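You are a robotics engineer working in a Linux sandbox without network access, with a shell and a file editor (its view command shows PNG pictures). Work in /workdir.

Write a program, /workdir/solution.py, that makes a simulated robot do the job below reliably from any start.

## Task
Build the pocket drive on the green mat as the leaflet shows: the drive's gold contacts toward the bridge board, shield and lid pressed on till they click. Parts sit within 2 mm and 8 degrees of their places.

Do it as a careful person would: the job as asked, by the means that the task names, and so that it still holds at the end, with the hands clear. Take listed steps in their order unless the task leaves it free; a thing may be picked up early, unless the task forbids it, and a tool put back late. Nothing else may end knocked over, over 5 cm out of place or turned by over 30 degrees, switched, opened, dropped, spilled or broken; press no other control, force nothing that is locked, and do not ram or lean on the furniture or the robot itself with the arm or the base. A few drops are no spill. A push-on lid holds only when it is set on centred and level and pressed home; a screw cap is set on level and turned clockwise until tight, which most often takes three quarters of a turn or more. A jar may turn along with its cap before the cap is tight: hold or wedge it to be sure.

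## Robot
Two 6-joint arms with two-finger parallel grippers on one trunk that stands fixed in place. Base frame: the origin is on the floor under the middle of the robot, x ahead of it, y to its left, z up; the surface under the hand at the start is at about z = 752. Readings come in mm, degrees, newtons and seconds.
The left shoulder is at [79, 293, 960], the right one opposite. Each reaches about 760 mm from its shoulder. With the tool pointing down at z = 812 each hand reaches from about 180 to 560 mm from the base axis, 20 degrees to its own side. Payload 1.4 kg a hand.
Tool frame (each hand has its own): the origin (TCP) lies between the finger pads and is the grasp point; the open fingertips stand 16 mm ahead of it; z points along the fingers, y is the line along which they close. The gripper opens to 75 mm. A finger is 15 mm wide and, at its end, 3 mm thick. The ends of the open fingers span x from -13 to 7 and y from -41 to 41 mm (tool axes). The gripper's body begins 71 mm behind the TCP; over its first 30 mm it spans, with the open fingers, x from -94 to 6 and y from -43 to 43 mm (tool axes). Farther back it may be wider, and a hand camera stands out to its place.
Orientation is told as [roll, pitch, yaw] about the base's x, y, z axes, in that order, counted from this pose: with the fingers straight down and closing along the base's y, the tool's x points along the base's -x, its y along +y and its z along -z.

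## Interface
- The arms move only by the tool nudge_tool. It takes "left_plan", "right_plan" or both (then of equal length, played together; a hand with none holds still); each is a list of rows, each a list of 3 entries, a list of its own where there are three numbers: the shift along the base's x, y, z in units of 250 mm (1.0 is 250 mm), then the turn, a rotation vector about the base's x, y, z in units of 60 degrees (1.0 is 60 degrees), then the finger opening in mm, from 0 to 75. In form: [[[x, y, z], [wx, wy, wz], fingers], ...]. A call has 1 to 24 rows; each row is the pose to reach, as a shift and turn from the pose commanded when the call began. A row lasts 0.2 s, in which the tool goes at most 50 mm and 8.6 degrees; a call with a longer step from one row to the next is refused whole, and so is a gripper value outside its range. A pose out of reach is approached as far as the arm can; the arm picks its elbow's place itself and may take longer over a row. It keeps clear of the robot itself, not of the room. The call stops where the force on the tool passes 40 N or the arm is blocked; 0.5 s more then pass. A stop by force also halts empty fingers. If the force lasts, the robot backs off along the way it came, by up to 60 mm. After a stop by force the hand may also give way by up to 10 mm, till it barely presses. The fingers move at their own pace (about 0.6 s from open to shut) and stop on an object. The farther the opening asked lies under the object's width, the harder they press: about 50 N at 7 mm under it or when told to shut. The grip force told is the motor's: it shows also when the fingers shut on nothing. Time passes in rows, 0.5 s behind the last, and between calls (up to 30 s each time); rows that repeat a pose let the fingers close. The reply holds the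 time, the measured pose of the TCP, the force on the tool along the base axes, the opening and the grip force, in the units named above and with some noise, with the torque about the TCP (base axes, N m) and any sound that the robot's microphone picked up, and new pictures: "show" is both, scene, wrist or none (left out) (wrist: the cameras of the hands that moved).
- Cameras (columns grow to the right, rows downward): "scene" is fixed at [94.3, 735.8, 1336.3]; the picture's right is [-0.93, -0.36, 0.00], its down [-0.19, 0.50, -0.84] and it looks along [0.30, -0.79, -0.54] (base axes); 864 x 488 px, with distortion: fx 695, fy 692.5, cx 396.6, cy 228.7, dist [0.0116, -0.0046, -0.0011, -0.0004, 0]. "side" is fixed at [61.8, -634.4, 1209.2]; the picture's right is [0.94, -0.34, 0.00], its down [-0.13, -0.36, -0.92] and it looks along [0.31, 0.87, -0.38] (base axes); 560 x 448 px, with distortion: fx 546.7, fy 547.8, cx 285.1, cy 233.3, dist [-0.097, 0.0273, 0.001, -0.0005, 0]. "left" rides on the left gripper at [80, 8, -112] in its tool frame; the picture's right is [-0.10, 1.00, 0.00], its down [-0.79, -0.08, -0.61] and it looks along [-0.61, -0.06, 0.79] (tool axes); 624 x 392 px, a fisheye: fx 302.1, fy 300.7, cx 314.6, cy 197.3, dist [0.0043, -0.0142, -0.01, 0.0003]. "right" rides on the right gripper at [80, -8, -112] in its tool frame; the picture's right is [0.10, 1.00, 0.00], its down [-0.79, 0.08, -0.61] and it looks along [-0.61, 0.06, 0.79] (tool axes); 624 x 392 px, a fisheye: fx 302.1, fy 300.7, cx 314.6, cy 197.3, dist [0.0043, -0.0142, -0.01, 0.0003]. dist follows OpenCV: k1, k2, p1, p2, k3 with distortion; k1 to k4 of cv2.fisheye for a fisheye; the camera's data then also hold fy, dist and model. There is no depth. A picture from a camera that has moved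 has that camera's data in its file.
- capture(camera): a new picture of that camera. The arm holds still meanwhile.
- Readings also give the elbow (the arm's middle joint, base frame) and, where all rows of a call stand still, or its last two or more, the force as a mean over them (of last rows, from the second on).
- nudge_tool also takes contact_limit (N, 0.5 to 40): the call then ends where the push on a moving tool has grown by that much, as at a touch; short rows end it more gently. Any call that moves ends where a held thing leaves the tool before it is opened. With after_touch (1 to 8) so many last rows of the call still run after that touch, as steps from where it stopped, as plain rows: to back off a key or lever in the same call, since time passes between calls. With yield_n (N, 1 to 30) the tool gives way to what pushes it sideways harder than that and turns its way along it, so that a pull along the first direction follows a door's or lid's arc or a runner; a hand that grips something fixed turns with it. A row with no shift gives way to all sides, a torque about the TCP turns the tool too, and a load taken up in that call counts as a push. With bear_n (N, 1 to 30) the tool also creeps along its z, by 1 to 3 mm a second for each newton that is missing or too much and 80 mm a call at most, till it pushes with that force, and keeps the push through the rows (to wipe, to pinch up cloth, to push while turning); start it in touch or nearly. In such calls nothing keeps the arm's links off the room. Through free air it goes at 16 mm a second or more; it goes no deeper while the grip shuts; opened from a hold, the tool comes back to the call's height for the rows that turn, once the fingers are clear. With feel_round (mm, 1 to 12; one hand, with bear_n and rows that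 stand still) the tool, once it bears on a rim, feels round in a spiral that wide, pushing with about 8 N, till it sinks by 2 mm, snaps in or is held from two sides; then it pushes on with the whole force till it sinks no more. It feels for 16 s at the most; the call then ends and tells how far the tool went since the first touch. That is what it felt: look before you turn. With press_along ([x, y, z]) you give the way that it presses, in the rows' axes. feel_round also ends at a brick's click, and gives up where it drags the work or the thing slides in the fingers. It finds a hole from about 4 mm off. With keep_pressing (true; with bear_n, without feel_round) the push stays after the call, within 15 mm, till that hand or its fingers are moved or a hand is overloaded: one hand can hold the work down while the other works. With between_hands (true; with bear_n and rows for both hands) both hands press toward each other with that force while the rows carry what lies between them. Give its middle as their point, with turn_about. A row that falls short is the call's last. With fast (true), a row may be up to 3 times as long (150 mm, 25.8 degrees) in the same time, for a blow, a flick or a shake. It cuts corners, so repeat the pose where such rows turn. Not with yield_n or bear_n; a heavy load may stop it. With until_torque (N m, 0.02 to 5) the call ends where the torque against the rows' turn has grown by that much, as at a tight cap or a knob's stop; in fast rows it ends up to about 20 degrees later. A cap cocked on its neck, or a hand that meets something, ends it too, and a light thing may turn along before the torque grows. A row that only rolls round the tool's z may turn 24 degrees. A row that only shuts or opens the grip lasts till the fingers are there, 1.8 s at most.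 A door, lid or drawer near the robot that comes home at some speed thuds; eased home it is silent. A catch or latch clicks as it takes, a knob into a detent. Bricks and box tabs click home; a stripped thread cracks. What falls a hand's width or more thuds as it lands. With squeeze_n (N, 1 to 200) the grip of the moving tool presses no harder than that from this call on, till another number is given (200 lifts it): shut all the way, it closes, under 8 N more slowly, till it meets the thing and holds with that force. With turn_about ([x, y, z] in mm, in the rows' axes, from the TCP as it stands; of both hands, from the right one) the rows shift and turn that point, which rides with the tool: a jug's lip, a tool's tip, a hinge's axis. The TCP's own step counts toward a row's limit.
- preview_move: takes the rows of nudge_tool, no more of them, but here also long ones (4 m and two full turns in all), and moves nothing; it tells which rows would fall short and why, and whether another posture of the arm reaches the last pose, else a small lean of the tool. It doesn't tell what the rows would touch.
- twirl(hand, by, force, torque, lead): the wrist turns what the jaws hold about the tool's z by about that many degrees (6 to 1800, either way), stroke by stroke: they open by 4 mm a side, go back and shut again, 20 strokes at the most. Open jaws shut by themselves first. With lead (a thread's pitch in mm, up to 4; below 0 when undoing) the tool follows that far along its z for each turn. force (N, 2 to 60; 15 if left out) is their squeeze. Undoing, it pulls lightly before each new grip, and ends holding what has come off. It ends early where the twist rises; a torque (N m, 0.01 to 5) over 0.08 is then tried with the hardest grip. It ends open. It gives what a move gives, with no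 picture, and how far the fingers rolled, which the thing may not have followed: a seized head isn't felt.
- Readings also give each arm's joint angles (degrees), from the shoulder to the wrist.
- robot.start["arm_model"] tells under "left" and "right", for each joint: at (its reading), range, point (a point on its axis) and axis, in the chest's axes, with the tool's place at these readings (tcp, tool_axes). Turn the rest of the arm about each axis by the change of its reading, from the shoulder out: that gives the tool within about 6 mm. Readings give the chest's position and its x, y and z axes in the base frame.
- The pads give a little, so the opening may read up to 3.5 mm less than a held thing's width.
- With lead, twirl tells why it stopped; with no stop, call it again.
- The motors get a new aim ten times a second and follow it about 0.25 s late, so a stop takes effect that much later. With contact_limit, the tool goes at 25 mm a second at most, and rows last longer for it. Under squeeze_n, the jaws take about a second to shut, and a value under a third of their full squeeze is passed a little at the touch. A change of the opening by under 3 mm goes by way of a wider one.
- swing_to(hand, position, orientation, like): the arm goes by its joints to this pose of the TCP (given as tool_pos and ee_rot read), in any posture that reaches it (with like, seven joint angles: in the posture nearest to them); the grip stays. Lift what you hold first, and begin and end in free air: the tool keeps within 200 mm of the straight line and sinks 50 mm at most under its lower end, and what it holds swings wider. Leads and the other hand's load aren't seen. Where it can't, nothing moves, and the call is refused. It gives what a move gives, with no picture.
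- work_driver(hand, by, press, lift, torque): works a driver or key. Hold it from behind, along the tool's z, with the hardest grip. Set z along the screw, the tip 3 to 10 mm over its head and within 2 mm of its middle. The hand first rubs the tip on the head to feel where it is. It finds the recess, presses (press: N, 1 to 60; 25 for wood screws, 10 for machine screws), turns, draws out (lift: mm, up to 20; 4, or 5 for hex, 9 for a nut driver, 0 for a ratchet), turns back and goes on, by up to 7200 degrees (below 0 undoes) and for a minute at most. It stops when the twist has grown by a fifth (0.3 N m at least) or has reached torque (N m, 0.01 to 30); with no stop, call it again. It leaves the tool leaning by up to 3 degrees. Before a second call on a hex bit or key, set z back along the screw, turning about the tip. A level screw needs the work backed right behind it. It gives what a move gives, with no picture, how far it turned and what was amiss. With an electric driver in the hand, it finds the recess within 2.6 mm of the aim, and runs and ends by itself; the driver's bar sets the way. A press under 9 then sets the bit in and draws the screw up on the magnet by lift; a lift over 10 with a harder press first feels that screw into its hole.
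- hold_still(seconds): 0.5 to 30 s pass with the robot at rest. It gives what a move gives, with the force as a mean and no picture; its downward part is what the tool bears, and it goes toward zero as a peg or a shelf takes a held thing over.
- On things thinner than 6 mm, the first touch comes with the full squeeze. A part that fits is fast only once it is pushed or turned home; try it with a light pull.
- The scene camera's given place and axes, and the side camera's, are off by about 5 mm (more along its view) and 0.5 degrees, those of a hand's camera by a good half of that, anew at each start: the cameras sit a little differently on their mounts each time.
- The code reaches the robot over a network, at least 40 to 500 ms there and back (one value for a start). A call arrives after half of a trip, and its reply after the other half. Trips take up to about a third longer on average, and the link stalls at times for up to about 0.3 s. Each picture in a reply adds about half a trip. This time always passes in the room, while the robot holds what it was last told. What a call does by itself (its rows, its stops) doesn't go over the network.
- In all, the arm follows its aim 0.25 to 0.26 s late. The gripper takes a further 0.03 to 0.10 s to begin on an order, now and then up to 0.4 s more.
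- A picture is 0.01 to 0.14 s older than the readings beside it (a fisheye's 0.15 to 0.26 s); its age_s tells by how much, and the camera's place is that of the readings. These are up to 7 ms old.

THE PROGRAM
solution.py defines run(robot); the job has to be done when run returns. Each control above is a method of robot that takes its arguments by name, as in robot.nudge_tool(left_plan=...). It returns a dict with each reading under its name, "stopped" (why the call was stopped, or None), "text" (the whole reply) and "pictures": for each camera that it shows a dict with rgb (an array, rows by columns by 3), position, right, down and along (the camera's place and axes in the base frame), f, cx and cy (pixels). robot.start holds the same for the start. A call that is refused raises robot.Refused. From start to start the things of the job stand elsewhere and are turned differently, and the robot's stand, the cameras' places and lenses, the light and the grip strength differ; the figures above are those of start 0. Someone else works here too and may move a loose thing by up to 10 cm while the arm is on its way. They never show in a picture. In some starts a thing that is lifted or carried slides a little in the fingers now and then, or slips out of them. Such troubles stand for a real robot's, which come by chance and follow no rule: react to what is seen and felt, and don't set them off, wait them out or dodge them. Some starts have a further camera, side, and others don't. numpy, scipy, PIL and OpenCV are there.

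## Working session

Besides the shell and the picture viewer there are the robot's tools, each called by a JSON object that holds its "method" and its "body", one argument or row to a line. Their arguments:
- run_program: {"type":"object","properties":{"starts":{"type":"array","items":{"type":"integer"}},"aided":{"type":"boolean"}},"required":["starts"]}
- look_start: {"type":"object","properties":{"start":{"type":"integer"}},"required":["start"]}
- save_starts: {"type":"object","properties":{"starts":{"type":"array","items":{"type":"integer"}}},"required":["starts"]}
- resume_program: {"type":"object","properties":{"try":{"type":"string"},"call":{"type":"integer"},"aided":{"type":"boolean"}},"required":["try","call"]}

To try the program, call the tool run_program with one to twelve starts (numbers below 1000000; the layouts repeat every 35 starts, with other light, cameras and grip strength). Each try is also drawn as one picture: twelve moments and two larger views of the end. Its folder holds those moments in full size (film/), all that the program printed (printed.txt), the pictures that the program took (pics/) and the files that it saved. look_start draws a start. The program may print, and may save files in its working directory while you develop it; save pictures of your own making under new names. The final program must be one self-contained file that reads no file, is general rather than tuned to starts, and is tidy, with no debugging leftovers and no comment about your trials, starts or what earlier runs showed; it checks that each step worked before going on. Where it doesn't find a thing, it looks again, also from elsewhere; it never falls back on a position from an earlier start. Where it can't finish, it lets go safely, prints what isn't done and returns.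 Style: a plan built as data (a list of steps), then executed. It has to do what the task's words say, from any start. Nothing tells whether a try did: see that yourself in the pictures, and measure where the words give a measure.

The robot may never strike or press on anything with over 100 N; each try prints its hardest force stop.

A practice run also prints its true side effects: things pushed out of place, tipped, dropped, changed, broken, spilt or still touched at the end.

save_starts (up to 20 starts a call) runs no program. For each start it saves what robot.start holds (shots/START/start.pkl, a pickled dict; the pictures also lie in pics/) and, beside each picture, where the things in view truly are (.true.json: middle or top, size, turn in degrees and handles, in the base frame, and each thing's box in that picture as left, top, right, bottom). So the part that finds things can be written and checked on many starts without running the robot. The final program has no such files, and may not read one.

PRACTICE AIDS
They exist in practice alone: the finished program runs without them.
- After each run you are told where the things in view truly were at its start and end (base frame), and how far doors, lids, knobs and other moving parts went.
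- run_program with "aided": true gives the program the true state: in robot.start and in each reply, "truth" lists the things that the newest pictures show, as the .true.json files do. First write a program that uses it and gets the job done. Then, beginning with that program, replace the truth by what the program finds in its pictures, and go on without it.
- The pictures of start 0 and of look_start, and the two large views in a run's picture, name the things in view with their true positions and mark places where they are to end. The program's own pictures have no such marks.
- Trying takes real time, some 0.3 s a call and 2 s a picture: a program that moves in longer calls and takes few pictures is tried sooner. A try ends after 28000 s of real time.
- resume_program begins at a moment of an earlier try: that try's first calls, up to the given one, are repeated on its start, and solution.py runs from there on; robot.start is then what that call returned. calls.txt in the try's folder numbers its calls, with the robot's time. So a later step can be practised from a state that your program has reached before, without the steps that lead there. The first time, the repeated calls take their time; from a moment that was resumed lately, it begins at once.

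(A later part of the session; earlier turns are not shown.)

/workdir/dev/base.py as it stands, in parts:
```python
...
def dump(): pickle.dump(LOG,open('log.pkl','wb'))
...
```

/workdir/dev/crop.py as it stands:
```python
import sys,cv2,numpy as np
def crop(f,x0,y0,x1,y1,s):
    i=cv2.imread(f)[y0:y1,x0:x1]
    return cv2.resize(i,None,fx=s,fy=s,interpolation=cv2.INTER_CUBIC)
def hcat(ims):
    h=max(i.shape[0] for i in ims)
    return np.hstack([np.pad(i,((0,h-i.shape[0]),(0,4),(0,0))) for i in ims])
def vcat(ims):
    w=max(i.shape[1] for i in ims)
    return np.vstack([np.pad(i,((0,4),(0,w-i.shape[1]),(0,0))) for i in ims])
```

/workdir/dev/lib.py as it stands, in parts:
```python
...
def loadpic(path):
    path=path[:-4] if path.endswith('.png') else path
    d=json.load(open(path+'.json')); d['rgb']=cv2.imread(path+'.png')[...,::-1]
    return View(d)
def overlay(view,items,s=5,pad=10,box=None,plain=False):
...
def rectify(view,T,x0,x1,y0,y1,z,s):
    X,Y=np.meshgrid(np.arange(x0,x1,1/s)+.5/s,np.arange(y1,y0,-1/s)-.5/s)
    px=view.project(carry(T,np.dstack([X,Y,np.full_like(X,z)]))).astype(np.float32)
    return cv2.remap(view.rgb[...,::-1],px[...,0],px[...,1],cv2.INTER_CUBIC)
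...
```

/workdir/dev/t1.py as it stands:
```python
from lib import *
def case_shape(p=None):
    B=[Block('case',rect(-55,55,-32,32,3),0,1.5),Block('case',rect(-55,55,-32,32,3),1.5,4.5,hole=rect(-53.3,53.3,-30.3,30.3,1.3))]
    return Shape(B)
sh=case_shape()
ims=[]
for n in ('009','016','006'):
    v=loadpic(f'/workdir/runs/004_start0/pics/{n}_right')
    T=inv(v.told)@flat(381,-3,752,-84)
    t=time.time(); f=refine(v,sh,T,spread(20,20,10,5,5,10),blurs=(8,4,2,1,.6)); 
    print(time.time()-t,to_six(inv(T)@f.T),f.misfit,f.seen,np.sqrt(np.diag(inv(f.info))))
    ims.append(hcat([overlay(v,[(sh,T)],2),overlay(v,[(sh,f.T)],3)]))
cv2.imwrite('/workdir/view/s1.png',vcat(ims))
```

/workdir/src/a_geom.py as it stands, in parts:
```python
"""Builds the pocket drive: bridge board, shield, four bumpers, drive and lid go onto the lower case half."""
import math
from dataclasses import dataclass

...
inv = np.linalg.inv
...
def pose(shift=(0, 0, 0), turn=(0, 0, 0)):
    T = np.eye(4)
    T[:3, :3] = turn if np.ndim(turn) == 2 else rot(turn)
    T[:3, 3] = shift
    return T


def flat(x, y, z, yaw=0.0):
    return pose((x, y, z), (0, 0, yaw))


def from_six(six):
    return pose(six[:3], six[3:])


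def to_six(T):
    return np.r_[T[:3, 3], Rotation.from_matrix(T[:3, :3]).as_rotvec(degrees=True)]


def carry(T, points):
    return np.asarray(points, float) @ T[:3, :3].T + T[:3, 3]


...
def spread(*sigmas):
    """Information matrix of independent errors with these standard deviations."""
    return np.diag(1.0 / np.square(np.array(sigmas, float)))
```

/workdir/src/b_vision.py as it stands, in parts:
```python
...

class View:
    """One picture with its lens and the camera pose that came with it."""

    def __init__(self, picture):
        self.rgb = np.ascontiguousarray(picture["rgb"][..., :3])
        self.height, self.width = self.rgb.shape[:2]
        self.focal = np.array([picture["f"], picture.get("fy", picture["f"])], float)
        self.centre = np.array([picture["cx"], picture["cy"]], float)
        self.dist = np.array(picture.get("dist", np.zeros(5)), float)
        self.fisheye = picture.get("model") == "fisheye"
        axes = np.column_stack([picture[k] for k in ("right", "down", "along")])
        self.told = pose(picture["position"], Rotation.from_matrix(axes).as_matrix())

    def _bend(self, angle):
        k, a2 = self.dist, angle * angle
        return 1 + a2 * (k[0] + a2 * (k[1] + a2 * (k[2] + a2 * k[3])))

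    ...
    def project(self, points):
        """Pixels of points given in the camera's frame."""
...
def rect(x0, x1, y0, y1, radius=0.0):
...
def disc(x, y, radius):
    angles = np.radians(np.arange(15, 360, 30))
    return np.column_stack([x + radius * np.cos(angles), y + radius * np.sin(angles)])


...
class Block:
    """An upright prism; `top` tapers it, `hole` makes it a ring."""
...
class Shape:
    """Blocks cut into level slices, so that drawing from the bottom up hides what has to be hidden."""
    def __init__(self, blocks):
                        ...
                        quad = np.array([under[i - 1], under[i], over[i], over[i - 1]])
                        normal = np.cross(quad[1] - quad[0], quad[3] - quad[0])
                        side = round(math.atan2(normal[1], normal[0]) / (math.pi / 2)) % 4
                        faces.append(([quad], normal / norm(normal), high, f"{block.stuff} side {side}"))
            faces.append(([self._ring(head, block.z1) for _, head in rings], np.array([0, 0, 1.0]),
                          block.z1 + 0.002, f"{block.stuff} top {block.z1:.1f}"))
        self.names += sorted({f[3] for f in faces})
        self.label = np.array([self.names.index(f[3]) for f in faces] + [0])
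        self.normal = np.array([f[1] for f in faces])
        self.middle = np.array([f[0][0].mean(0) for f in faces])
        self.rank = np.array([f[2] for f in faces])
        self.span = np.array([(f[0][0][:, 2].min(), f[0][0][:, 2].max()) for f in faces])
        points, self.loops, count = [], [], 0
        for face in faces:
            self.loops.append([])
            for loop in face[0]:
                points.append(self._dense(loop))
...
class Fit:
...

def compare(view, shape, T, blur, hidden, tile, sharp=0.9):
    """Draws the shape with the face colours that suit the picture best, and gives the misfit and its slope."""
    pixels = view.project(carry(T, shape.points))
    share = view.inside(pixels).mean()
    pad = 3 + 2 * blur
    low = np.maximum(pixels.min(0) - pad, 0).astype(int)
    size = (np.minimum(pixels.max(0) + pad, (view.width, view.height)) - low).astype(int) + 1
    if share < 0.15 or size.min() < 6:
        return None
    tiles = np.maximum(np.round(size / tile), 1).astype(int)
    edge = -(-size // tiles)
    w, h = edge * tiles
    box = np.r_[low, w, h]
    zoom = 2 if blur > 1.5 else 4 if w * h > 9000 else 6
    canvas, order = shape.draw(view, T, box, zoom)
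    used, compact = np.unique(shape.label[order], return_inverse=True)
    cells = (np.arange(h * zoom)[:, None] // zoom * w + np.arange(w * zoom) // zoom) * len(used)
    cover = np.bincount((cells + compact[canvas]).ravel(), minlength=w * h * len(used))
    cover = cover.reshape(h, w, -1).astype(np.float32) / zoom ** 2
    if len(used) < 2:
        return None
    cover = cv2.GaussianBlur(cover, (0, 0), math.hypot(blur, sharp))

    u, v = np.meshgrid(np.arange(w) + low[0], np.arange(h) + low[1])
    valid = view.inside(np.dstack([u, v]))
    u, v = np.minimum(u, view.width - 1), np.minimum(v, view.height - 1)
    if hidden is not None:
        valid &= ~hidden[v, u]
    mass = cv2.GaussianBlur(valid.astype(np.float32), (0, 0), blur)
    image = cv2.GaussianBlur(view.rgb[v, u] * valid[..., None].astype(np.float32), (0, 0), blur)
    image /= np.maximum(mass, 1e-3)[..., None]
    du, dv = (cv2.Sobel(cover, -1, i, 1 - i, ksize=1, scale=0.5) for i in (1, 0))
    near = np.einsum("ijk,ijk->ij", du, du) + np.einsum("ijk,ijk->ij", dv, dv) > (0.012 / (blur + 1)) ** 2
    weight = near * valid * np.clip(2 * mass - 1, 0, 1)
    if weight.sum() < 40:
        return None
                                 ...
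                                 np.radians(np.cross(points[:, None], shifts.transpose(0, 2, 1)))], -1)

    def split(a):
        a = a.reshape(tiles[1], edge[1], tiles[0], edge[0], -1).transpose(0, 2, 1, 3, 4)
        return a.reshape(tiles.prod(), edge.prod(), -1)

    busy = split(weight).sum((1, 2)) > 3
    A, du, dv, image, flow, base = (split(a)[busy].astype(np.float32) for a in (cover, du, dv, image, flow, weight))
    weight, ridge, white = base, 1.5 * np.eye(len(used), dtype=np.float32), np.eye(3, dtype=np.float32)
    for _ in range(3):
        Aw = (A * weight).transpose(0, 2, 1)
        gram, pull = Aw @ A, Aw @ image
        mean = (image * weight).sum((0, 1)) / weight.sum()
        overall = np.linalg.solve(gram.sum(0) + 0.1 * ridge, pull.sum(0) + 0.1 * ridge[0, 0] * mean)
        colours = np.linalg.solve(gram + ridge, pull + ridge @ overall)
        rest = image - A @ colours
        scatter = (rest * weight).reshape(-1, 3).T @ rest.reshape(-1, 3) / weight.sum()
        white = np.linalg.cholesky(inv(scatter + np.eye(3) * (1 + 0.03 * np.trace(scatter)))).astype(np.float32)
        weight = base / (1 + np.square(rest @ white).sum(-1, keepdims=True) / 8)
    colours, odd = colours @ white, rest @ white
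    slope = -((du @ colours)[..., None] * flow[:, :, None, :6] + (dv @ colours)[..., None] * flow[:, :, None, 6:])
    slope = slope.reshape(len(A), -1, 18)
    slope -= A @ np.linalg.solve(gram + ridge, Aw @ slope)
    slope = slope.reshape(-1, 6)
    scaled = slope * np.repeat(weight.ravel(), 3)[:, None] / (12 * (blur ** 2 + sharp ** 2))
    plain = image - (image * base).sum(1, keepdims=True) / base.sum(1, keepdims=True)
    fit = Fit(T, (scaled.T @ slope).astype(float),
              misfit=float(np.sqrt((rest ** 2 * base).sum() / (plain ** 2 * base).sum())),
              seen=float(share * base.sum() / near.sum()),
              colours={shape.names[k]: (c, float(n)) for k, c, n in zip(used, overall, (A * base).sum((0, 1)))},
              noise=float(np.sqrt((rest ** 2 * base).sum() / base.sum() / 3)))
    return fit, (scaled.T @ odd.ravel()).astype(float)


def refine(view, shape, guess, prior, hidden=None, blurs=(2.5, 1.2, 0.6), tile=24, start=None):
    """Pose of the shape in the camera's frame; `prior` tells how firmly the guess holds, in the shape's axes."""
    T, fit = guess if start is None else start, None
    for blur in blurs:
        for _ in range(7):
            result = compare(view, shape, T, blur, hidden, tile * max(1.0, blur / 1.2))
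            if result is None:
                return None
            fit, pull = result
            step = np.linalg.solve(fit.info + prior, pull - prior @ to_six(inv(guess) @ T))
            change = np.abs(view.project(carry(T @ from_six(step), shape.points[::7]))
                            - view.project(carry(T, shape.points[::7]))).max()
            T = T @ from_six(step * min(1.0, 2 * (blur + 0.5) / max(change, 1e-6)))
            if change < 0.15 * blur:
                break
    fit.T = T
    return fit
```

View /workdir/view/s1.png

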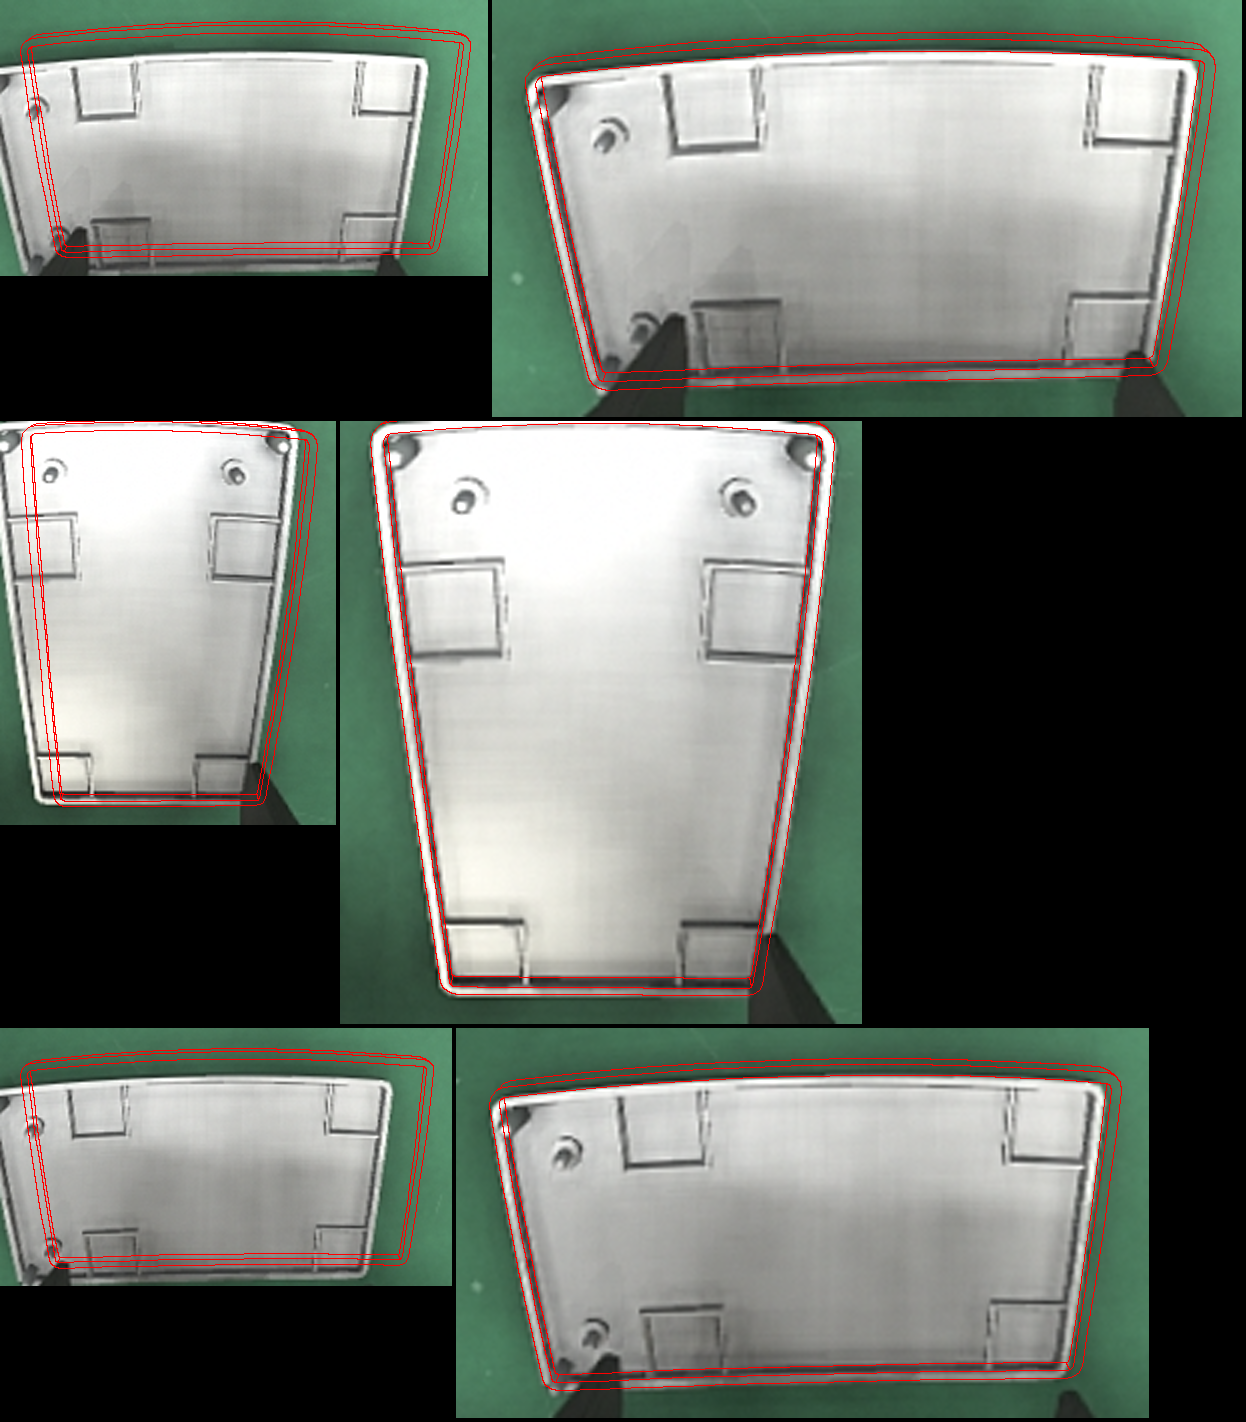

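```bash
cd /workdir; python3 - <<'E'
s=open('src/b_vision.py').read()
s=s.replace('''    def _bend(self, angle):''','''    def shrunk(self, factor):
        if factor == 1:
            return self
        if factor not in self.smaller:
            small = self.smaller[factor] = copy.copy(self)
            small.width, small.height = self.width // factor, self.height // factor
            small.rgb = cv2.resize(self.rgb[:small.height * factor, :small.width * factor],
                                   (small.width, small.height), interpolation=cv2.INTER_AREA)
            small.focal, small.centre = self.focal / factor, (self.centre + 0.5) / factor - 0.5
            if self.hidden is not None:
                small.hidden = cv2.resize(self.hidden.astype(np.float32), (small.width, small.height),
                                          interpolation=cv2.INTER_AREA) > 0.2
        return self.smaller[factor]

    def masked(self, hidden):
        """The same picture with these pixels left out of all fits."""
        other = copy.copy(self)
        other.hidden = hidden if self.hidden is None else hidden | self.hidden
        other.smaller = {}
        return other

    def _bend(self, angle):''')
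s=s.replace('''        self.told = pose(''','''        self.hidden, self.smaller = None, {}
        self.told = pose(''')
s=s.replace('''        self.normal = np.array([f[1]''','''        self.merged = np.array([[n.split()[0] for n in self.names].index(n.split()[0]) for n in self.names])[self.label]
        self.normal = np.array([f[1]''')
s=s.replace("def compare(view, shape, T, blur, hidden, tile, sharp=0.9):","def compare(view, shape, T, blur, merge, tile, sharp):")
s=s.replace("zoom = 2 if blur > 1.5 else 4 if w * h > 9000 else 6","zoom = 4 if w * h > 6000 or merge else 6")
s=s.replace("np.unique(shape.label[order], return_inverse=True)","np.unique((shape.merged if merge else shape.label)[order], return_inverse=True)")
s=s.replace('''    if hidden is not None:
        valid &= ~hidden[v, u]''','''    if view.hidden is not None:
        valid &= ~view.hidden[v, u]''')
a=s.index('def refine(')
s=s[:a]+'''def refine(view, shape, guess, prior, reach=2, tile=24, start=None, fine=True):
    """Pose of the shape in the camera's frame.

    `prior` tells how firmly the guess holds, in the shape's axes; `reach` is how many pixels it may be off.
    """
    T, fit = guess if start is None else start, None
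    stages = [(k, 1.0, True) for k in (8, 4, 2, 1) if 2 * k <= reach] + [(1, 0.6, False)] * fine
    for factor, blur, merge in stages:
        small = view.shrunk(factor)
        for _ in range(8):
            result = compare(small, shape, T, blur, merge, 2 * tile if merge else tile, 0.4 + 0.5 / factor)
            if result is None:
                if factor == 1:
                    return None
                break
            fit, pull = result
            step = np.linalg.solve(fit.info + prior, pull - prior @ to_six(inv(guess) @ T))
            change = np.abs(small.project(carry(T @ from_six(step), shape.points[::7]))
                            - small.project(carry(T, shape.points[::7]))).max()
            T = T @ from_six(step * min(1.0, 2.5 / max(change, 1e-6)))
            if change < (0.3 if merge else 0.1):
                break
    fit.T = T
    return fit


'''
open('src/b_vision.py','w').write(s)
s=open('src/a_geom.py').read()
s=s.replace("import math\n","import copy\nimport math\n")
open('src/a_geom.py','w').write(s)
E
cd dev; sed -i 's/blurs=(8,4,2,1,.6)/reach=16/' t1.py; cat >> t1.py <<'E'
ims=[]
for n in ('009','016'):
    v=loadpic(f'/workdir/runs/004_start0/pics/{n}_right')
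    T=inv(v.told)@flat(381,-3,752,-84)
    f=refine(v,sh,T,spread(20,20,10,5,5,10),reach=16)
    im=rectify(v,f.T,-60,60,-35,35,2.5,12)
    for x in range(-55,60,5): cv2.line(im,((x+60)*12,0),((x+60)*12,10+10*(x%10==0)),(0,0,255)); 
    for y in range(-30,35,5): cv2.line(im,(0,(35-y)*12),(10+10*(y%10==0),(35-y)*12),(0,0,255))
    ims.append(im)
cv2.imwrite('/workdir/view/s2.png',vcat(ims))
E
python3 t1.py
```

```text
0.6519718170166016 [10.72  7.06  0.14 -3.27 -3.32 -0.88] 0.38882872462272644 0.9995975855130784 [0.07 0.05 0.08 0.16 0.27 0.1 ]
0.7179577350616455 [ 2.42  5.88  3.17 -0.98 -1.94  0.25] 0.3849632441997528 0.7919016994007163 [0.08 0.02 0.06 0.2  0.08 0.03]
0.3727760314941406 [11.34  6.9  -0.53 -3.73 -2.56 -0.73] 0.37249135971069336 1.0 [0.07 0.06 0.09 0.17 0.26 0.1 ]
```

View /workdir/view/s2.png

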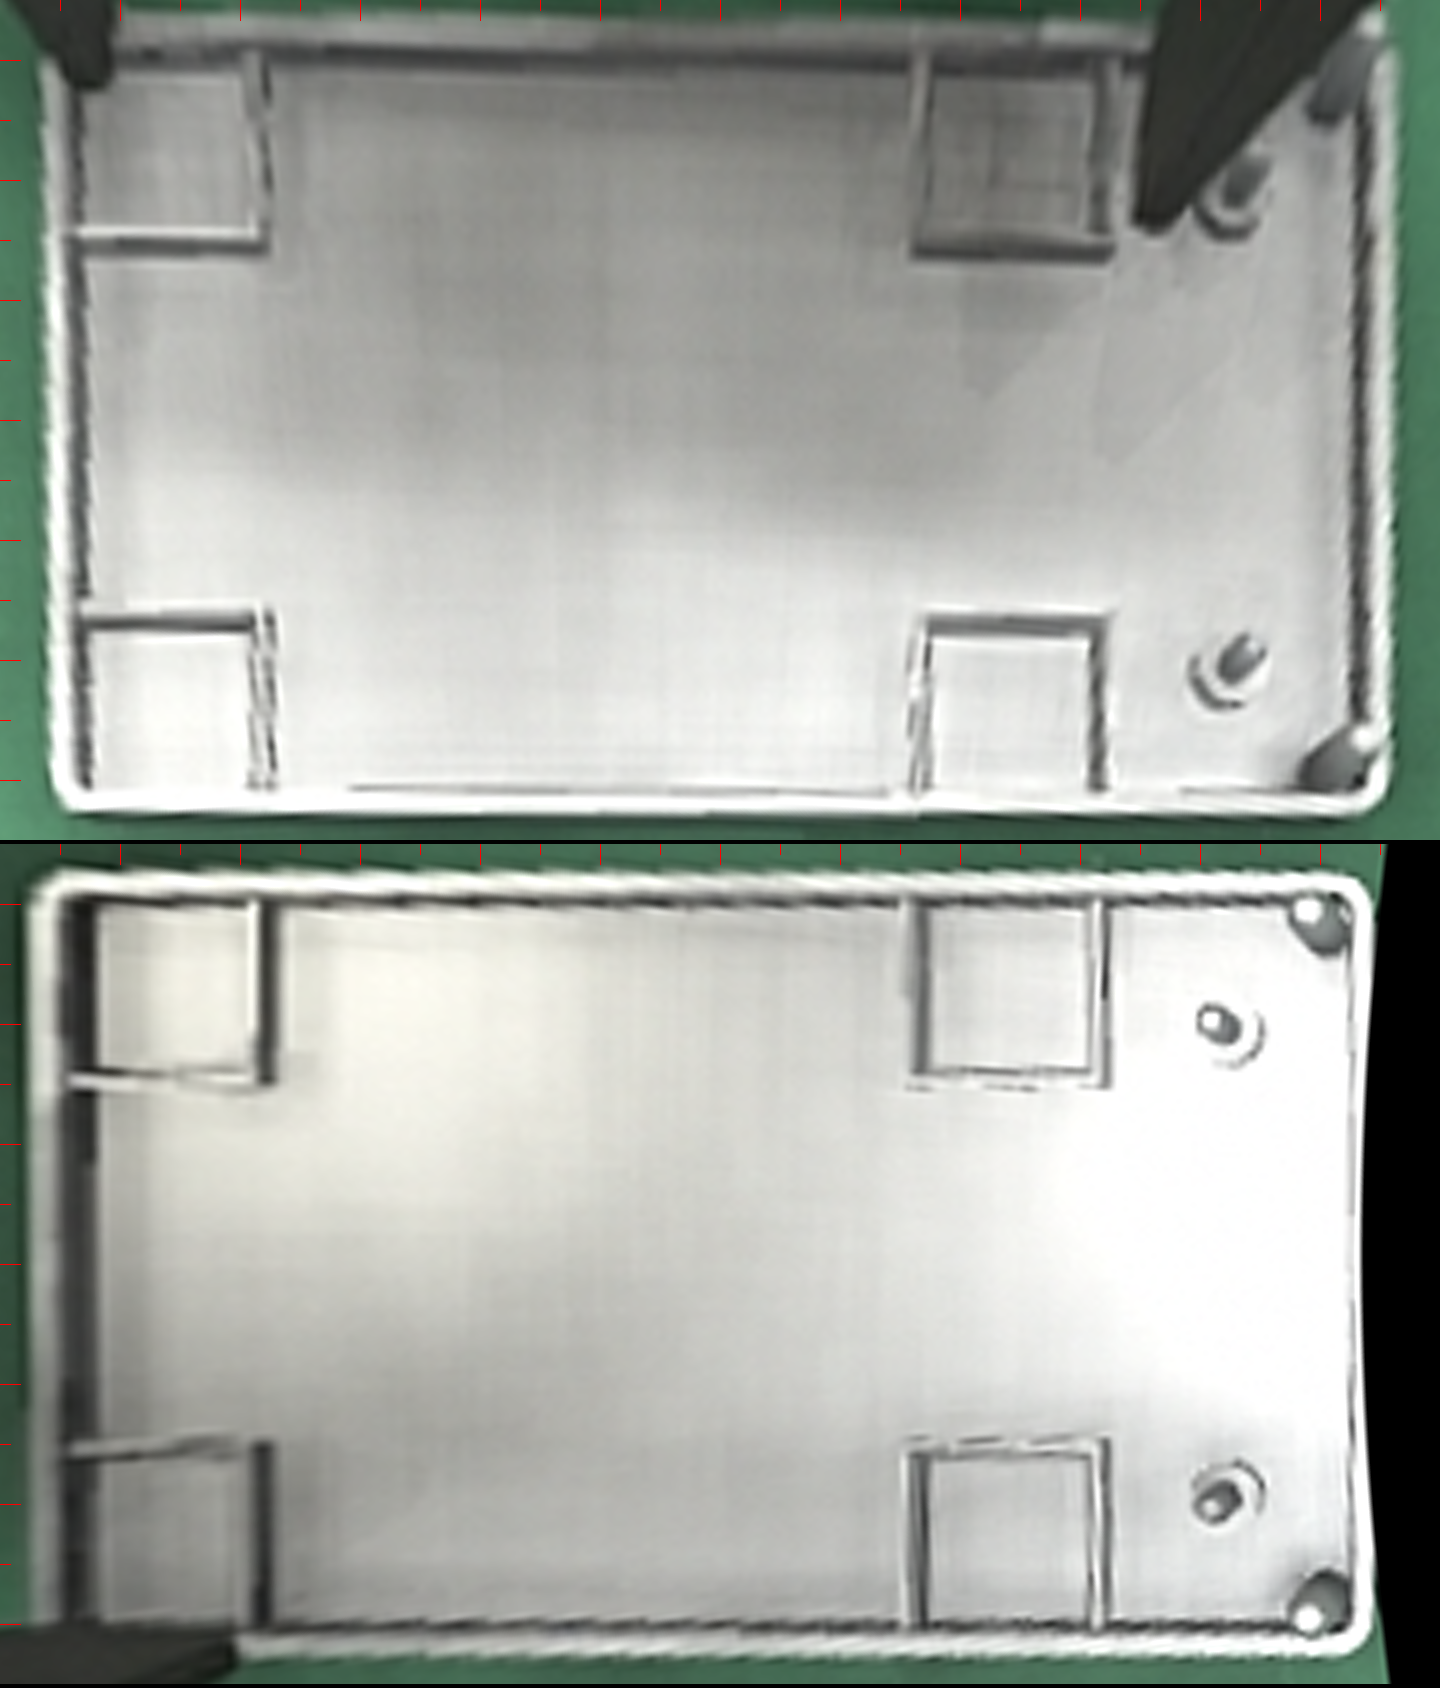

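```bash
cd /workdir/dev; cat > models0.py <<'E'
from lib import *
CP=dict(floor=1.5,rim=4.5,wall=1.9,rad=3.0,fh=3.0,ft=1.2,xa=-39.1,xb=17.4,xc=31.1,yf=16.5,px=42.3,py=19.0,sr=2.9,sh=3.0,pr=1.4,ph=7.5,qx=50.5,qy=27.5,qr=2.4,qt=1.2,qh=12.0)
def case_blocks(**kw):
    p=type('P',(),{**CP,**kw})
    X,Y=55-p.wall,32-p.wall
    out=rect(-55,55,-32,32,p.rad)
    B=[Block('case',out,0,p.floor),Block('case',out,p.floor,p.rim,hole=rect(-X,X,-Y,Y,max(p.rad-p.wall,.3)))]
    for s in (1,-1):
        B+=[Block('case',rect(-X,p.xa+p.ft,s*p.yf,s*(p.yf-p.ft)),p.floor,p.fh),Block('case',rect(p.xb-p.ft,p.xc+p.ft,s*p.yf,s*(p.yf-p.ft)),p.floor,p.fh)]
        B+=[Block('case',rect(x,x+p.ft,s*p.yf,s*Y),p.floor,p.fh) for x in (p.xa,p.xb-p.ft,p.xc)]
        B+=[Block('case',disc(p.px,s*p.py,p.sr),p.floor,p.sh),Block('case',disc(p.px,s*p.py,p.pr),p.sh,p.ph),
            Block('case',disc(p.qx,s*p.qy,p.qr),p.floor,p.qh,top=disc(p.qx,s*p.qy,p.qt))]
    return B
def dataset(s):
    d=f'/workdir/runs/005_start{s}'
    log=pickle.load(open(d+'/log.pkl','rb'))
    out=[]
    for h in ('right','left'):
        fs=sorted(glob.glob(f'{d}/pics/*_{h}.png'))[1:]
        ls=[l for l in log if l['tag']=='pose' and l['hand']==h]
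        vs=[loadpic(f) for f in fs]
        dark=np.percentile(np.array([v.rgb.max(2) for v in vs]),70,axis=0)<75
        dark[:130]=0
        m=cv2.dilate(dark.astype(np.uint8),np.ones((7,7),np.uint8))>0
        for v,l in zip(vs,ls): out.append((h,v.masked(m),l))
    return out
E
cat > t2.py <<'E'
from models0 import *
sh=Shape(case_blocks())
s=int(sys.argv[1]); res=[]
for h,v,l in dataset(s):
    c=[t for t in l['rep']['truth'] if t['name']=='lower case half']
    if not c: continue
    c=c[0]; C=flat(*c['centre'][:2],752,c['yaw'])
    T=inv(v.told)@C
    t=time.time(); f=refine(v,sh,T,spread(20,20,10,5,5,10),reach=16)
    if f is None: continue
    res.append(dict(h=h,T=f.T,info=f.info,misfit=f.misfit,seen=f.seen,C=C,told=v.told,rep={k:x for k,x in l['rep'].items() if k!='pictures'},cmd_p=l['cmd_p'],cmd_R=l['cmd_R']))
    if len(sys.argv)>2: print(h,'%.2f'%(time.time()-t),np.array(l['rep'][h+'_joint angles']).round(0),to_six(C@inv(f.T)@inv(v.told))[3:],(C@inv(f.T)-v.told)[:3,3],'%.2f %.2f'%(f.misfit,f.seen))
pickle.dump(res,open(f'fit_{s}.pkl','wb'))
E
python3 t2.py 0 v & python3 t2.py 14; wait; python3 t2.py 19 & python3 t2.py 31; wait
```

```text
right 0.35 [38. 55.  0. 51. 78. 87. 68.] [ 2.87 -1.14  0.45] [-6.59  2.09 -0.2 ] 0.28 0.95
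right 0.62 [35. 45.  0. 83. 53. 90. 92.] [ 2.68 -1.57  0.83] [-7.81  4.1   2.6 ] 0.32 0.92
right 0.41 [ 45.  46.   0.  81.  50. 110.  78.] [ 3.6  -1.63  1.59] [-14.84   3.89   1.96] 0.47 0.97
right 0.24 [39. 39.  0. 71. 70. 90. 44.] [ 2.39 -1.41  0.71] [-11.62   4.4   -3.03] 0.23 1.00
right 0.70 [42. 35.  0. 99. 25. 90.  0.] [ 1.2  -3.25  0.25] [-17.32   1.15  -4.61] 0.48 1.00
right 0.68 [40. 60.  0. 55. 65. 90. 30.] [ 2.56 -1.15  0.85] [-10.82   1.46  -4.34] 0.31 0.98
right 0.37 [38. 61.  0. 45. 78. 87.  7.] [ 2.59 -0.96  0.74] [-9.29  0.12 -6.28] 0.31 1.00
right 0.62 [ 47.  59.   0.  59.  63.  90. -39.] [ 2.3  -0.64  0.54] [-8.22 -3.37 -7.4 ] 0.34 0.98
right 0.54 [ 54.  40.   0.  93.  40.  98. -70.] [ 2.33 -0.67  0.64] [-6.98 -4.13 -4.64] 0.32 0.94
right 0.25 [41. 49.  0. 59. 72. 90. -8.] [ 2.35 -0.83  0.8 ] [-9.5   0.03 -6.2 ] 0.32 1.00
right 0.48 [43. 39.  0. 94. 30. 94. -4.] [ 1.38 -2.61  0.4 ] [-15.64   0.65  -4.93] 0.44 0.99
right 0.88 [ 51.  46.   0.  81.  52.  90. -83.] [ 2.31 -1.36  0.43] [-6.65 -3.38 -2.7 ] 0.35 0.95
right 0.36 [ 44.  27.   0.  94.  48.  87. -98.] [ 2.1  -1.12  0.85] [-4.47 -2.04 -0.53] 0.30 1.00
right 0.39 [ 48.  57.   0.  62.  61.  90. -44.] [ 2.41 -0.88  0.56] [-7.97 -3.6  -6.54] 0.32 0.99
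right 0.63 [ 43.  42.   0.  90.  39. 107.  76.] [ 3.79 -2.68  1.89] [-15.38  -0.11  -0.39] 0.47 0.96
right 0.46 [42. 52.  0. 59. 69. 90. -3.] [ 2.44 -0.94  0.45] [-9.2  -1.14 -6.48] 0.32 1.00
right 1.01 [ 45.  51.   0.  70.  60.  80. -80.] [ 2.15 -1.57  0.44] [-5.56 -3.16 -3.56] 0.33 1.00
right 0.82 [36. 51.  0. 72. 57. 90. 62.] [ 3.01 -1.04  0.87] [-8.43  2.16  0.17] 0.33 0.96
right 0.33 [ 46.  60.   0.  46.  79.  90. -30.] [ 2.61 -0.87  0.35] [-8.87 -3.23 -8.22] 0.35 1.00
right 0.76 [  50.   42.    0.   88.   51.   90. -110.] [ 2.23 -1.37  0.64] [-6.15 -1.17 -0.43] 0.30 1.00
right 0.90 [ 49.  50.   0.  72.  64.  87. -94.] [ 3.13  6.95 -0.19] [ 16.85  -3.16 -10.75] 0.50 1.00
right 0.37 [ 48.  44.   0.  71.  65.  90. -44.] [ 2.48 -0.78  0.9 ] [-9.05 -1.68 -6.66] 0.29 1.00
right 0.76 [ 42.  36.   0.  97.  40. 104. 110.] [ 2.58 -0.7   0.72] [-5.31  4.89  5.63] 0.34 0.92
right 0.95 [35. 46.  0. 81. 52. 90. 72.] [ 2.93 -1.4   0.85] [-8.27  2.85  1.54] 0.34 0.98
right 0.51 [39. 35.  0. 88. 46. 82. -8.] [ 2.07 -1.19  0.78] [-8.3  -1.33 -4.44] 0.28 1.00
right 0.36 [38. 56.  0. 62. 62. 90. 40.] [ 3.44 -3.19  1.26] [-17.35  -0.65  -5.22] 0.39 0.95
left 0.29 [ 41.  32.   0.  83.  55.  86. -57.] [-0.09 -1.08  0.14] [-4.62 -0.31 -1.5 ] 0.18 1.00
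left 0.72 [ 48.  56.   0.  61.  63.  90. -33.] [-0.26 -1.33 -0.17] [-4.5  -2.26 -2.55] 0.26 1.00
left 0.70 [45. 56.  0. 60. 60. 97. -2.] [-1.3  -7.96 -0.47] [-21.91  -0.43  -7.89] 0.38 0.97
left 0.48 [39. 53.  0. 63. 65. 90. 31.] [ 0.69 -0.85 -0.16] [-0.88 -6.43 -3.36] 0.23 0.97
left 0.77 [ 47.  52.   0.  70.  53.  93. -24.] [-0.03 -0.66  0.04] [-2.63 -1.76 -2.88] 0.25 0.96
left 0.53 [38. 54.  0. 65. 61. 90. 51.] [ 0.27 -1.25 -0.37] [-1.69 -4.46 -3.84] 0.20 0.97
left 0.21 [ 31.  26.   0.  96.  48.  68. -72.] [-1.33 -1.43  0.35] [-7.    6.34 -4.49] 0.33 1.00
left 0.70 [ 50.  53.   0.  68.  58.  90. -68.] [ 0.56 -1.6  -0.33] [-5.6  -3.38  0.22] 0.40 0.99
left 0.98 [ 45.  42.   0.  88.  41.  76. -78.] [ 0.61 -1.16 -0.19] [-3.08 -0.85  0.66] 0.36 1.00
left 0.68 [45. 49.  0. 53. 77. 90. 28.] [ 0.08 -1.42 -0.4 ] [-3.63 -5.59 -5.02] 0.21 1.00
left 0.49 [ 45.  60.   0.  55.  75.  78. -94.] [ 0.12  1.56 -0.59] [ 6.7  -2.86 -4.73] 0.46 1.00
left 0.57 [ 51.  45.   0.  82.  53.  90. -86.] [ 0.35 -1.13 -0.26] [-4.18 -1.77 -0.09] 0.34 0.97
left 0.28 [ 48.  15.   0. 112.  32. 102.  22.] [ 1.33 -3.4   1.27] [-15.4  -11.97  -7.17] 0.33 1.00
left 0.60 [ 51.  46.   0.  82.  51.  90. -90.] [ 0.35 -1.2  -0.02] [-3.1  -0.15  0.66] 0.33 0.99
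left 0.91 [ 47.  75.   0.  28.  83.  91. -16.] [-0.18 -0.81 -0.24] [-1.42 -4.47 -3.76] 0.38 0.93
left 0.39 [ 44.  48.   0.  58.  74.  90. -12.] [-0.05 -0.82 -0.34] [-2.34 -3.93 -4.4 ] 0.25 1.00
left 0.91 [31. 40.  0. 97. 36. 80. 73.] [ 0.65 -0.95 -0.21] [-0.79 -3.89 -2.47] 0.25 1.00
left 0.51 [35. 44.  0. 85. 51. 90. 80.] [ 0.48 -1.15 -0.21] [-0.38 -4.13 -2.71] 0.26 1.00
left 0.39 [40. 35.  0. 86. 52. 92. 60.] [ 0.61 -1.15  0.27] [-0.94 -5.42 -3.78] 0.23 1.00
left 0.65 [39. 57.  0. 60. 63. 90. 25.] [ 0.46 -0.76 -0.2 ] [-1.14 -5.91 -2.39] 0.23 0.94
left 0.53 [38. 44.  0. 86. 47. 94. 78.] [ 0.01 -2.79 -0.32] [-5.59 -1.61 -4.49] 0.40 0.99
left 0.48 [37. 44.  0. 78. 57. 90. 66.] [ 0.54 -1.13 -0.21] [-0.83 -5.3  -3.36] 0.23 1.00
left 0.57 [ 52.  38.   0.  95.  40.  93. -74.] [ 0.25 -1.    0.02] [-4.01 -0.18 -0.66] 0.35 0.97
left 0.78 [ 50.  54.   0.  67.  58.  90. -54.] [ 0.06 -1.57 -0.32] [-5.46 -2.48 -0.82] 0.31 0.92
left 0.61 [43. 46.  0. 73. 58. 97. 57.] [ 0.18 -1.26 -0.36] [-2.93 -4.55 -4.37] 0.21 0.98
left 0.63 [37. 54.  0. 66. 60. 90. 42.] [ 0.6  -1.14 -0.02] [-0.51 -4.81 -3.3 ] 0.23 0.98
```

```bash
cd /workdir/dev; cat > t3.py <<'E'
from models0 import *
sh=Shape(case_blocks())
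D=dataset(0); ims=[]
for i in (2,4,20):
    h,v,l=D[i]
    c=[t for t in l['rep']['truth'] if t['name']=='lower case half'][0]; C=flat(*c['centre'][:2],752,c['yaw'])
    T=inv(v.told)@C
    f0=refine(v,sh,T,spread(20,20,10,5,5,10),reach=16,fine=False)
    f=refine(v,sh,T,spread(20,20,10,5,5,10),reach=16)
    ims.append(hcat([overlay(v,[(sh,f0.T)],3),overlay(v,[(sh,f.T)],3)]))
cv2.imwrite('/workdir/view/s1.png',vcat(ims))
E
python3 t3.py
```

```text
(no output)
```

View /workdir/view/s1.png

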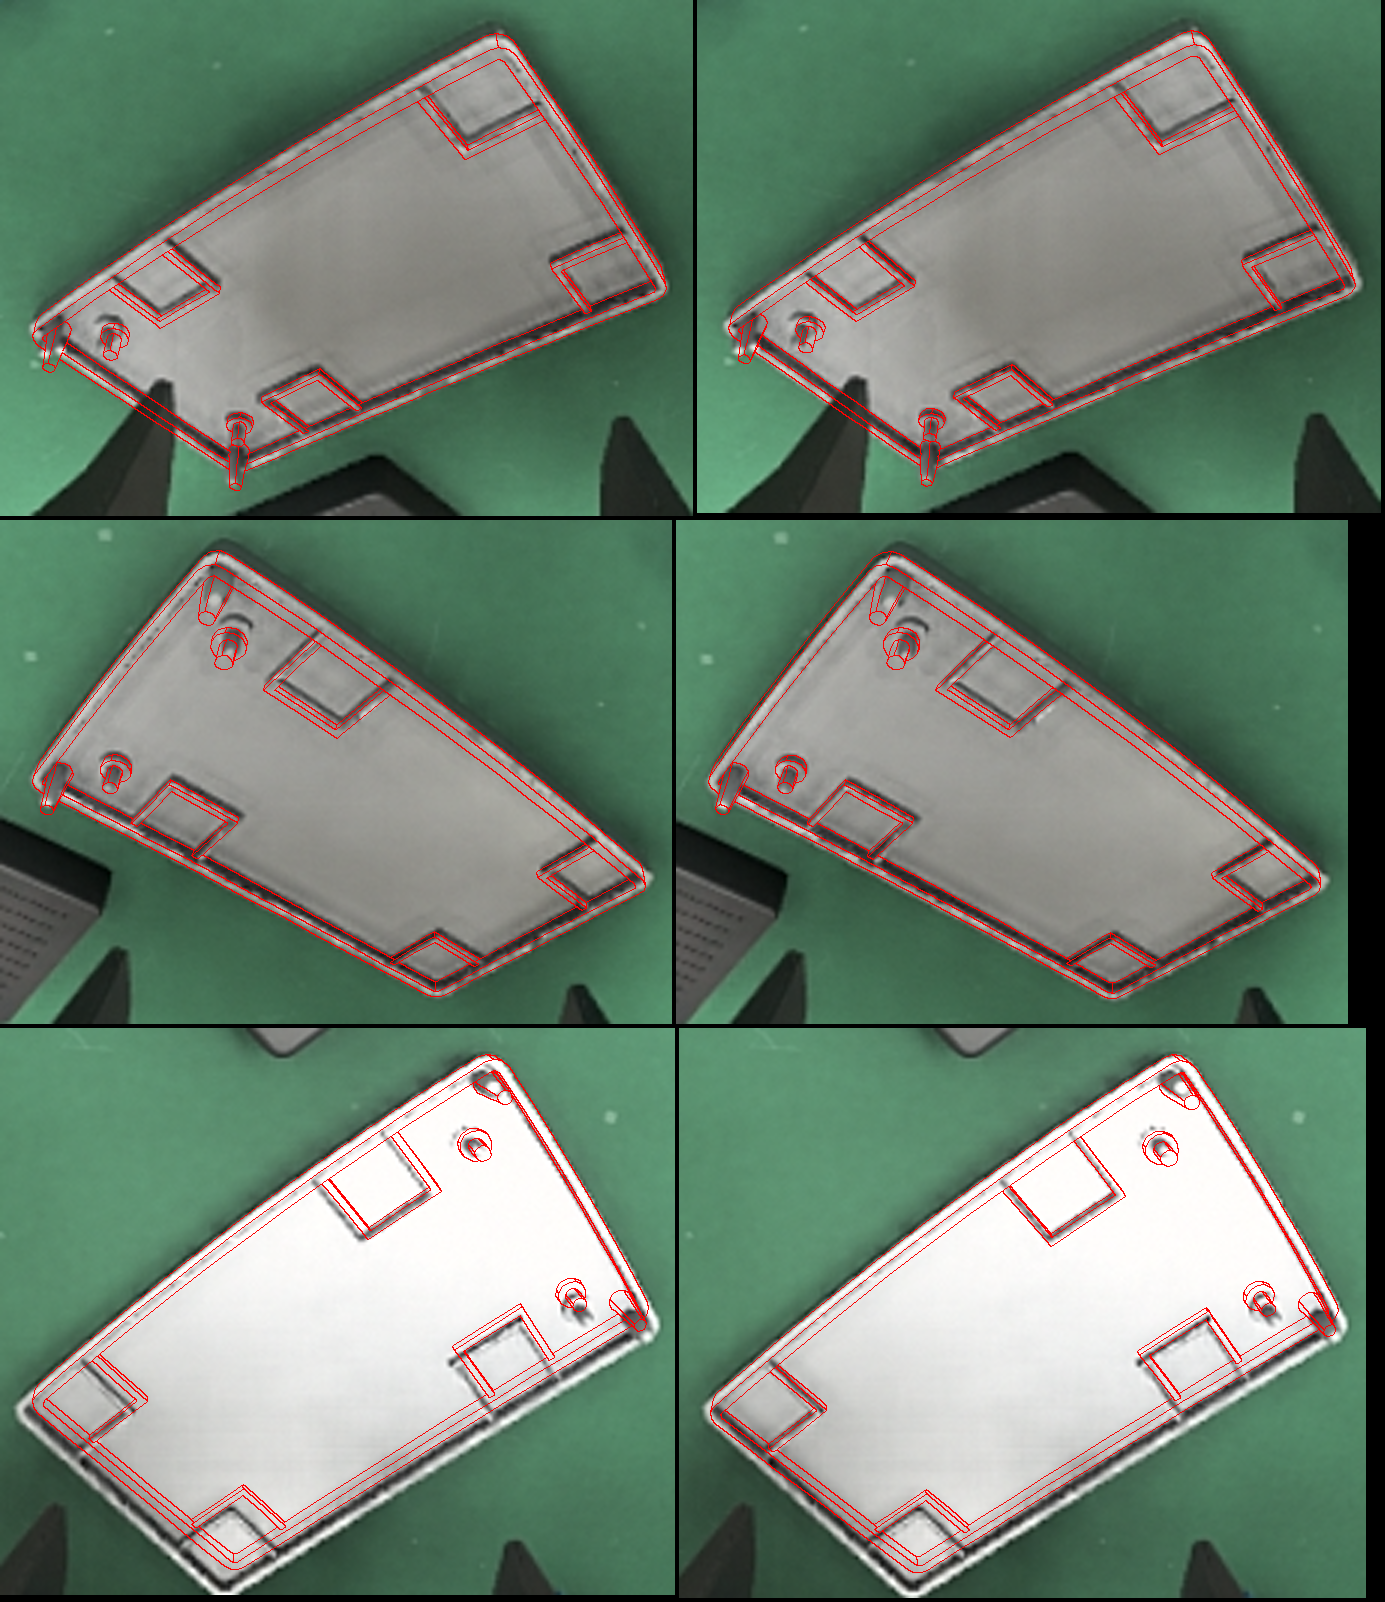

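```bash
cd /workdir; python3 - <<'E'
s=open('src/b_vision.py').read()
a=s.index("        self.merged = "); b=s.index("\n",a)+1
s=s[:a]+'''        stuffs = sorted({name.split()[0] for name in self.names})
        self.shading = np.array([[(SIDE_SHADE if "side" in name else 1.0) * (name.split()[0] == stuff)
                                  for stuff in stuffs] for name in self.names], np.float32)
'''+s[b:]
s=s.replace("class View:","SIDE_SHADE = 0.42\n\n\nclass View:")
s=s.replace("np.unique((shape.merged if merge else shape.label)[order], return_inverse=True)","np.unique(shape.label[order], return_inverse=True)")
s=s.replace('''        return None
    cover = cv2.GaussianBlur(''','''        return None
    shading = shape.shading[used]
    shading = shading[:, shading.any(0)]
    if merge:
        cover, shading = cover @ shading, np.eye(shading.shape[1], dtype=np.float32)
    cover = cv2.GaussianBlur(''')
a=s.index("    weight, ridge, white = base"); b=s.index("        rest = image - A @ colours")
s=s[:a]+'''    weight = base
    ridge, slack = (np.eye(n, dtype=np.float32) for n in shading.shape)
    for _ in range(2):
        Aw = (A * weight).transpose(0, 2, 1)
        gram, pull = Aw @ A, Aw @ image
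        mean = (image * weight).sum((0, 1)) / weight.sum()
        shaded = shading @ np.linalg.solve(shading.T @ gram.sum(0) @ shading + 0.1 * slack,
                                           shading.T @ pull.sum(0) + 0.1 * mean)
        overall = np.linalg.solve(gram.sum(0) + ridge, pull.sum(0) + shaded)
        colours = np.linalg.solve(gram + 3 * ridge, pull + 3 * overall)
'''+s[b:]
s=s.replace("np.linalg.solve(gram + ridge, Aw @ slope)","np.linalg.solve(gram + 3 * ridge, Aw @ slope)")
s=s.replace("colours={shape.names[k]: (c, float(n)) for k, c, n in zip(used, overall, (A * base).sum((0, 1)))},","colours={} if merge else {shape.names[k]: (c, float(n)) for k, c, n in zip(used, overall, (A * base).sum((0, 1)))},")
open('src/b_vision.py','w').write(s)
E
cd dev; python3 t2.py 0 v | cut -c1-5,6-11,40-  | awk 'NR%2==1'; python3 -m cProfile -s tottime t2.py 14 | head -25
```

```text
right 0.33 ] [ 2.87 -1.    0.44] [-6.03  2.09  0.03] 0.29 0.95
right 0.31 0.  78.] [ 2.75 -0.83  0.77] [-9.16  5.71  0.1 ] 0.32 0.97
right 0.39 ] [ 1.92 -1.39  0.97] [-9.81 -0.85 -3.99] 0.33 1.00
right 0.36 ] [ 2.54 -1.04  0.72] [-9.61  0.3  -6.26] 0.31 1.00
right 0.60 8. -70.] [ 2.32 -0.64  0.64] [-6.9  -4.1  -4.67] 0.33 0.94
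right 0.40 ] [ 2.05 -1.03  1.01] [-9.26 -1.03 -4.92] 0.33 0.99
right 0.26 7. -98.] [ 2.18 -1.09  0.82] [-4.46 -2.38 -0.79] 0.30 1.00
right 0.39 7.  76.] [ 2.75 -1.02  0.96] [-9.01  3.66  0.68] 0.33 0.97
right 0.63 0. -80.] [ 2.19 -1.49  0.43] [-5.37 -3.29 -3.75] 0.33 1.00
right 0.29 0. -30.] [ 2.68 -0.84  0.34] [-8.76 -3.43 -8.44] 0.33 1.00
right 0.57 7. -94.] [ 2.37 -1.49  0.68] [-6.15 -0.74 -2.02] 0.31 1.00
right 0.32 4. 110.] [ 2.58 -0.74  0.75] [-5.44  4.85  5.58] 0.35 0.92
right 0.28 ] [ 2.06 -1.2   0.79] [-8.36 -1.32 -4.38] 0.29 1.00
left 0.13 [. -57.] [-0.06 -1.05  0.13] [-4.45 -0.43 -1.37] 0.18 1.00
left 0.47 [ [ 0.07 -0.48 -0.34] [-2.08 -4.34 -2.42] 0.30 0.96
left 0.57 [. -24.] [-0.06 -0.79  0.03] [-2.94 -1.69 -3.01] 0.26 0.96
left 0.17 [. -72.] [ 0.21 -1.03 -0.12] [-4.05 -1.31 -0.06] 0.15 1.00
left 0.40 [. -78.] [ 0.57 -1.12 -0.17] [-2.99 -0.7   0.57] 0.36 1.00
left 0.51 [. -94.] [ 0.22 -1.18 -0.39] [-1.19 -2.88  0.25] 0.33 1.00
left 0.21 [.  22.] [ 0.22 -1.15 -0.04] [-3.49 -4.53 -2.82] 0.21 1.00
left 0.80 [. -16.] [-8.07 -4.29  0.18] [-10.86  16.76  -7.01] 0.52 0.93
left 0.45 [ [ 0.65 -0.93 -0.21] [-0.75 -3.9  -2.44] 0.26 1.00
left 0.26 [ [ 0.6  -1.17  0.28] [-0.95 -5.41 -3.84] 0.24 1.00
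left 0.43 [ [ 0.43 -1.09 -0.05] [-0.12 -3.03 -3.04] 0.27 0.99
left 0.52 [. -74.] [ 0.18 -0.94  0.03] [-3.87  0.04 -0.78] 0.36 0.97
left 0.30 [ [ 0.28 -1.23 -0.31] [-2.81 -4.98 -4.43] 0.21 0.98
         1726815 function calls (1712107 primitive calls) in 23.514 seconds

   Ordered by: internal time

   ncalls  tottime  percall  cumtime  percall filename:lineno(function)
      877    8.783    0.010   18.667    0.021 b_vision.py:193(compare)
    50933    2.553    0.000    2.553    0.000 {method 'reduce' of 'numpy.ufunc' objects}
     7016    1.324    0.000    1.554    0.000 b_vision.py:53(project)
       52    0.750    0.014    0.750    0.014 {imread}
   144099    0.734    0.000    0.734    0.000 {fillPoly}
     2631    0.458    0.000    0.458    0.000 {GaussianBlur}
     1754    0.444    0.000    0.444    0.000 b_vision.py:77(inside)
      877    0.420    0.000    1.671    0.002 b_vision.py:165(draw)
     1165    0.414    0.000    0.597    0.001 numeric.py:1556(cross)
    33005    0.345    0.000    0.345    0.000 {method 'astype' of 'numpy.ndarray' objects}
    10524    0.344    0.000    0.344    0.000 b_vision.py:41(_bend)
     7016    0.323    0.000    0.572    0.000 _linalg.py:382(solve)
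      877    0.320    0.000    0.443    0.001 b_vision.py:64(rays)
    22362    0.309    0.000    0.309    0.000 {method 'reshape' of 'numpy.ndarray' objects}
        2    0.302    0.151    0.302    0.151 {method 'partition' of 'numpy.ndarray' objects}
     6139    0.284    0.000    0.716    0.000 b_vision.py:255(<genexpr>)
     4385    0.279    0.000    0.283    0.000 a_geom.py:41(carry)
     1754    0.267    0.000    0.267    0.000 {built-in method numpy._core._multiarray_umath.c_einsum}
     1754    0.239    0.000    0.239    0.000 {Sobel}
       52    0.208    0.004   19.979    0.384 b_vision.py:285(refine)
```

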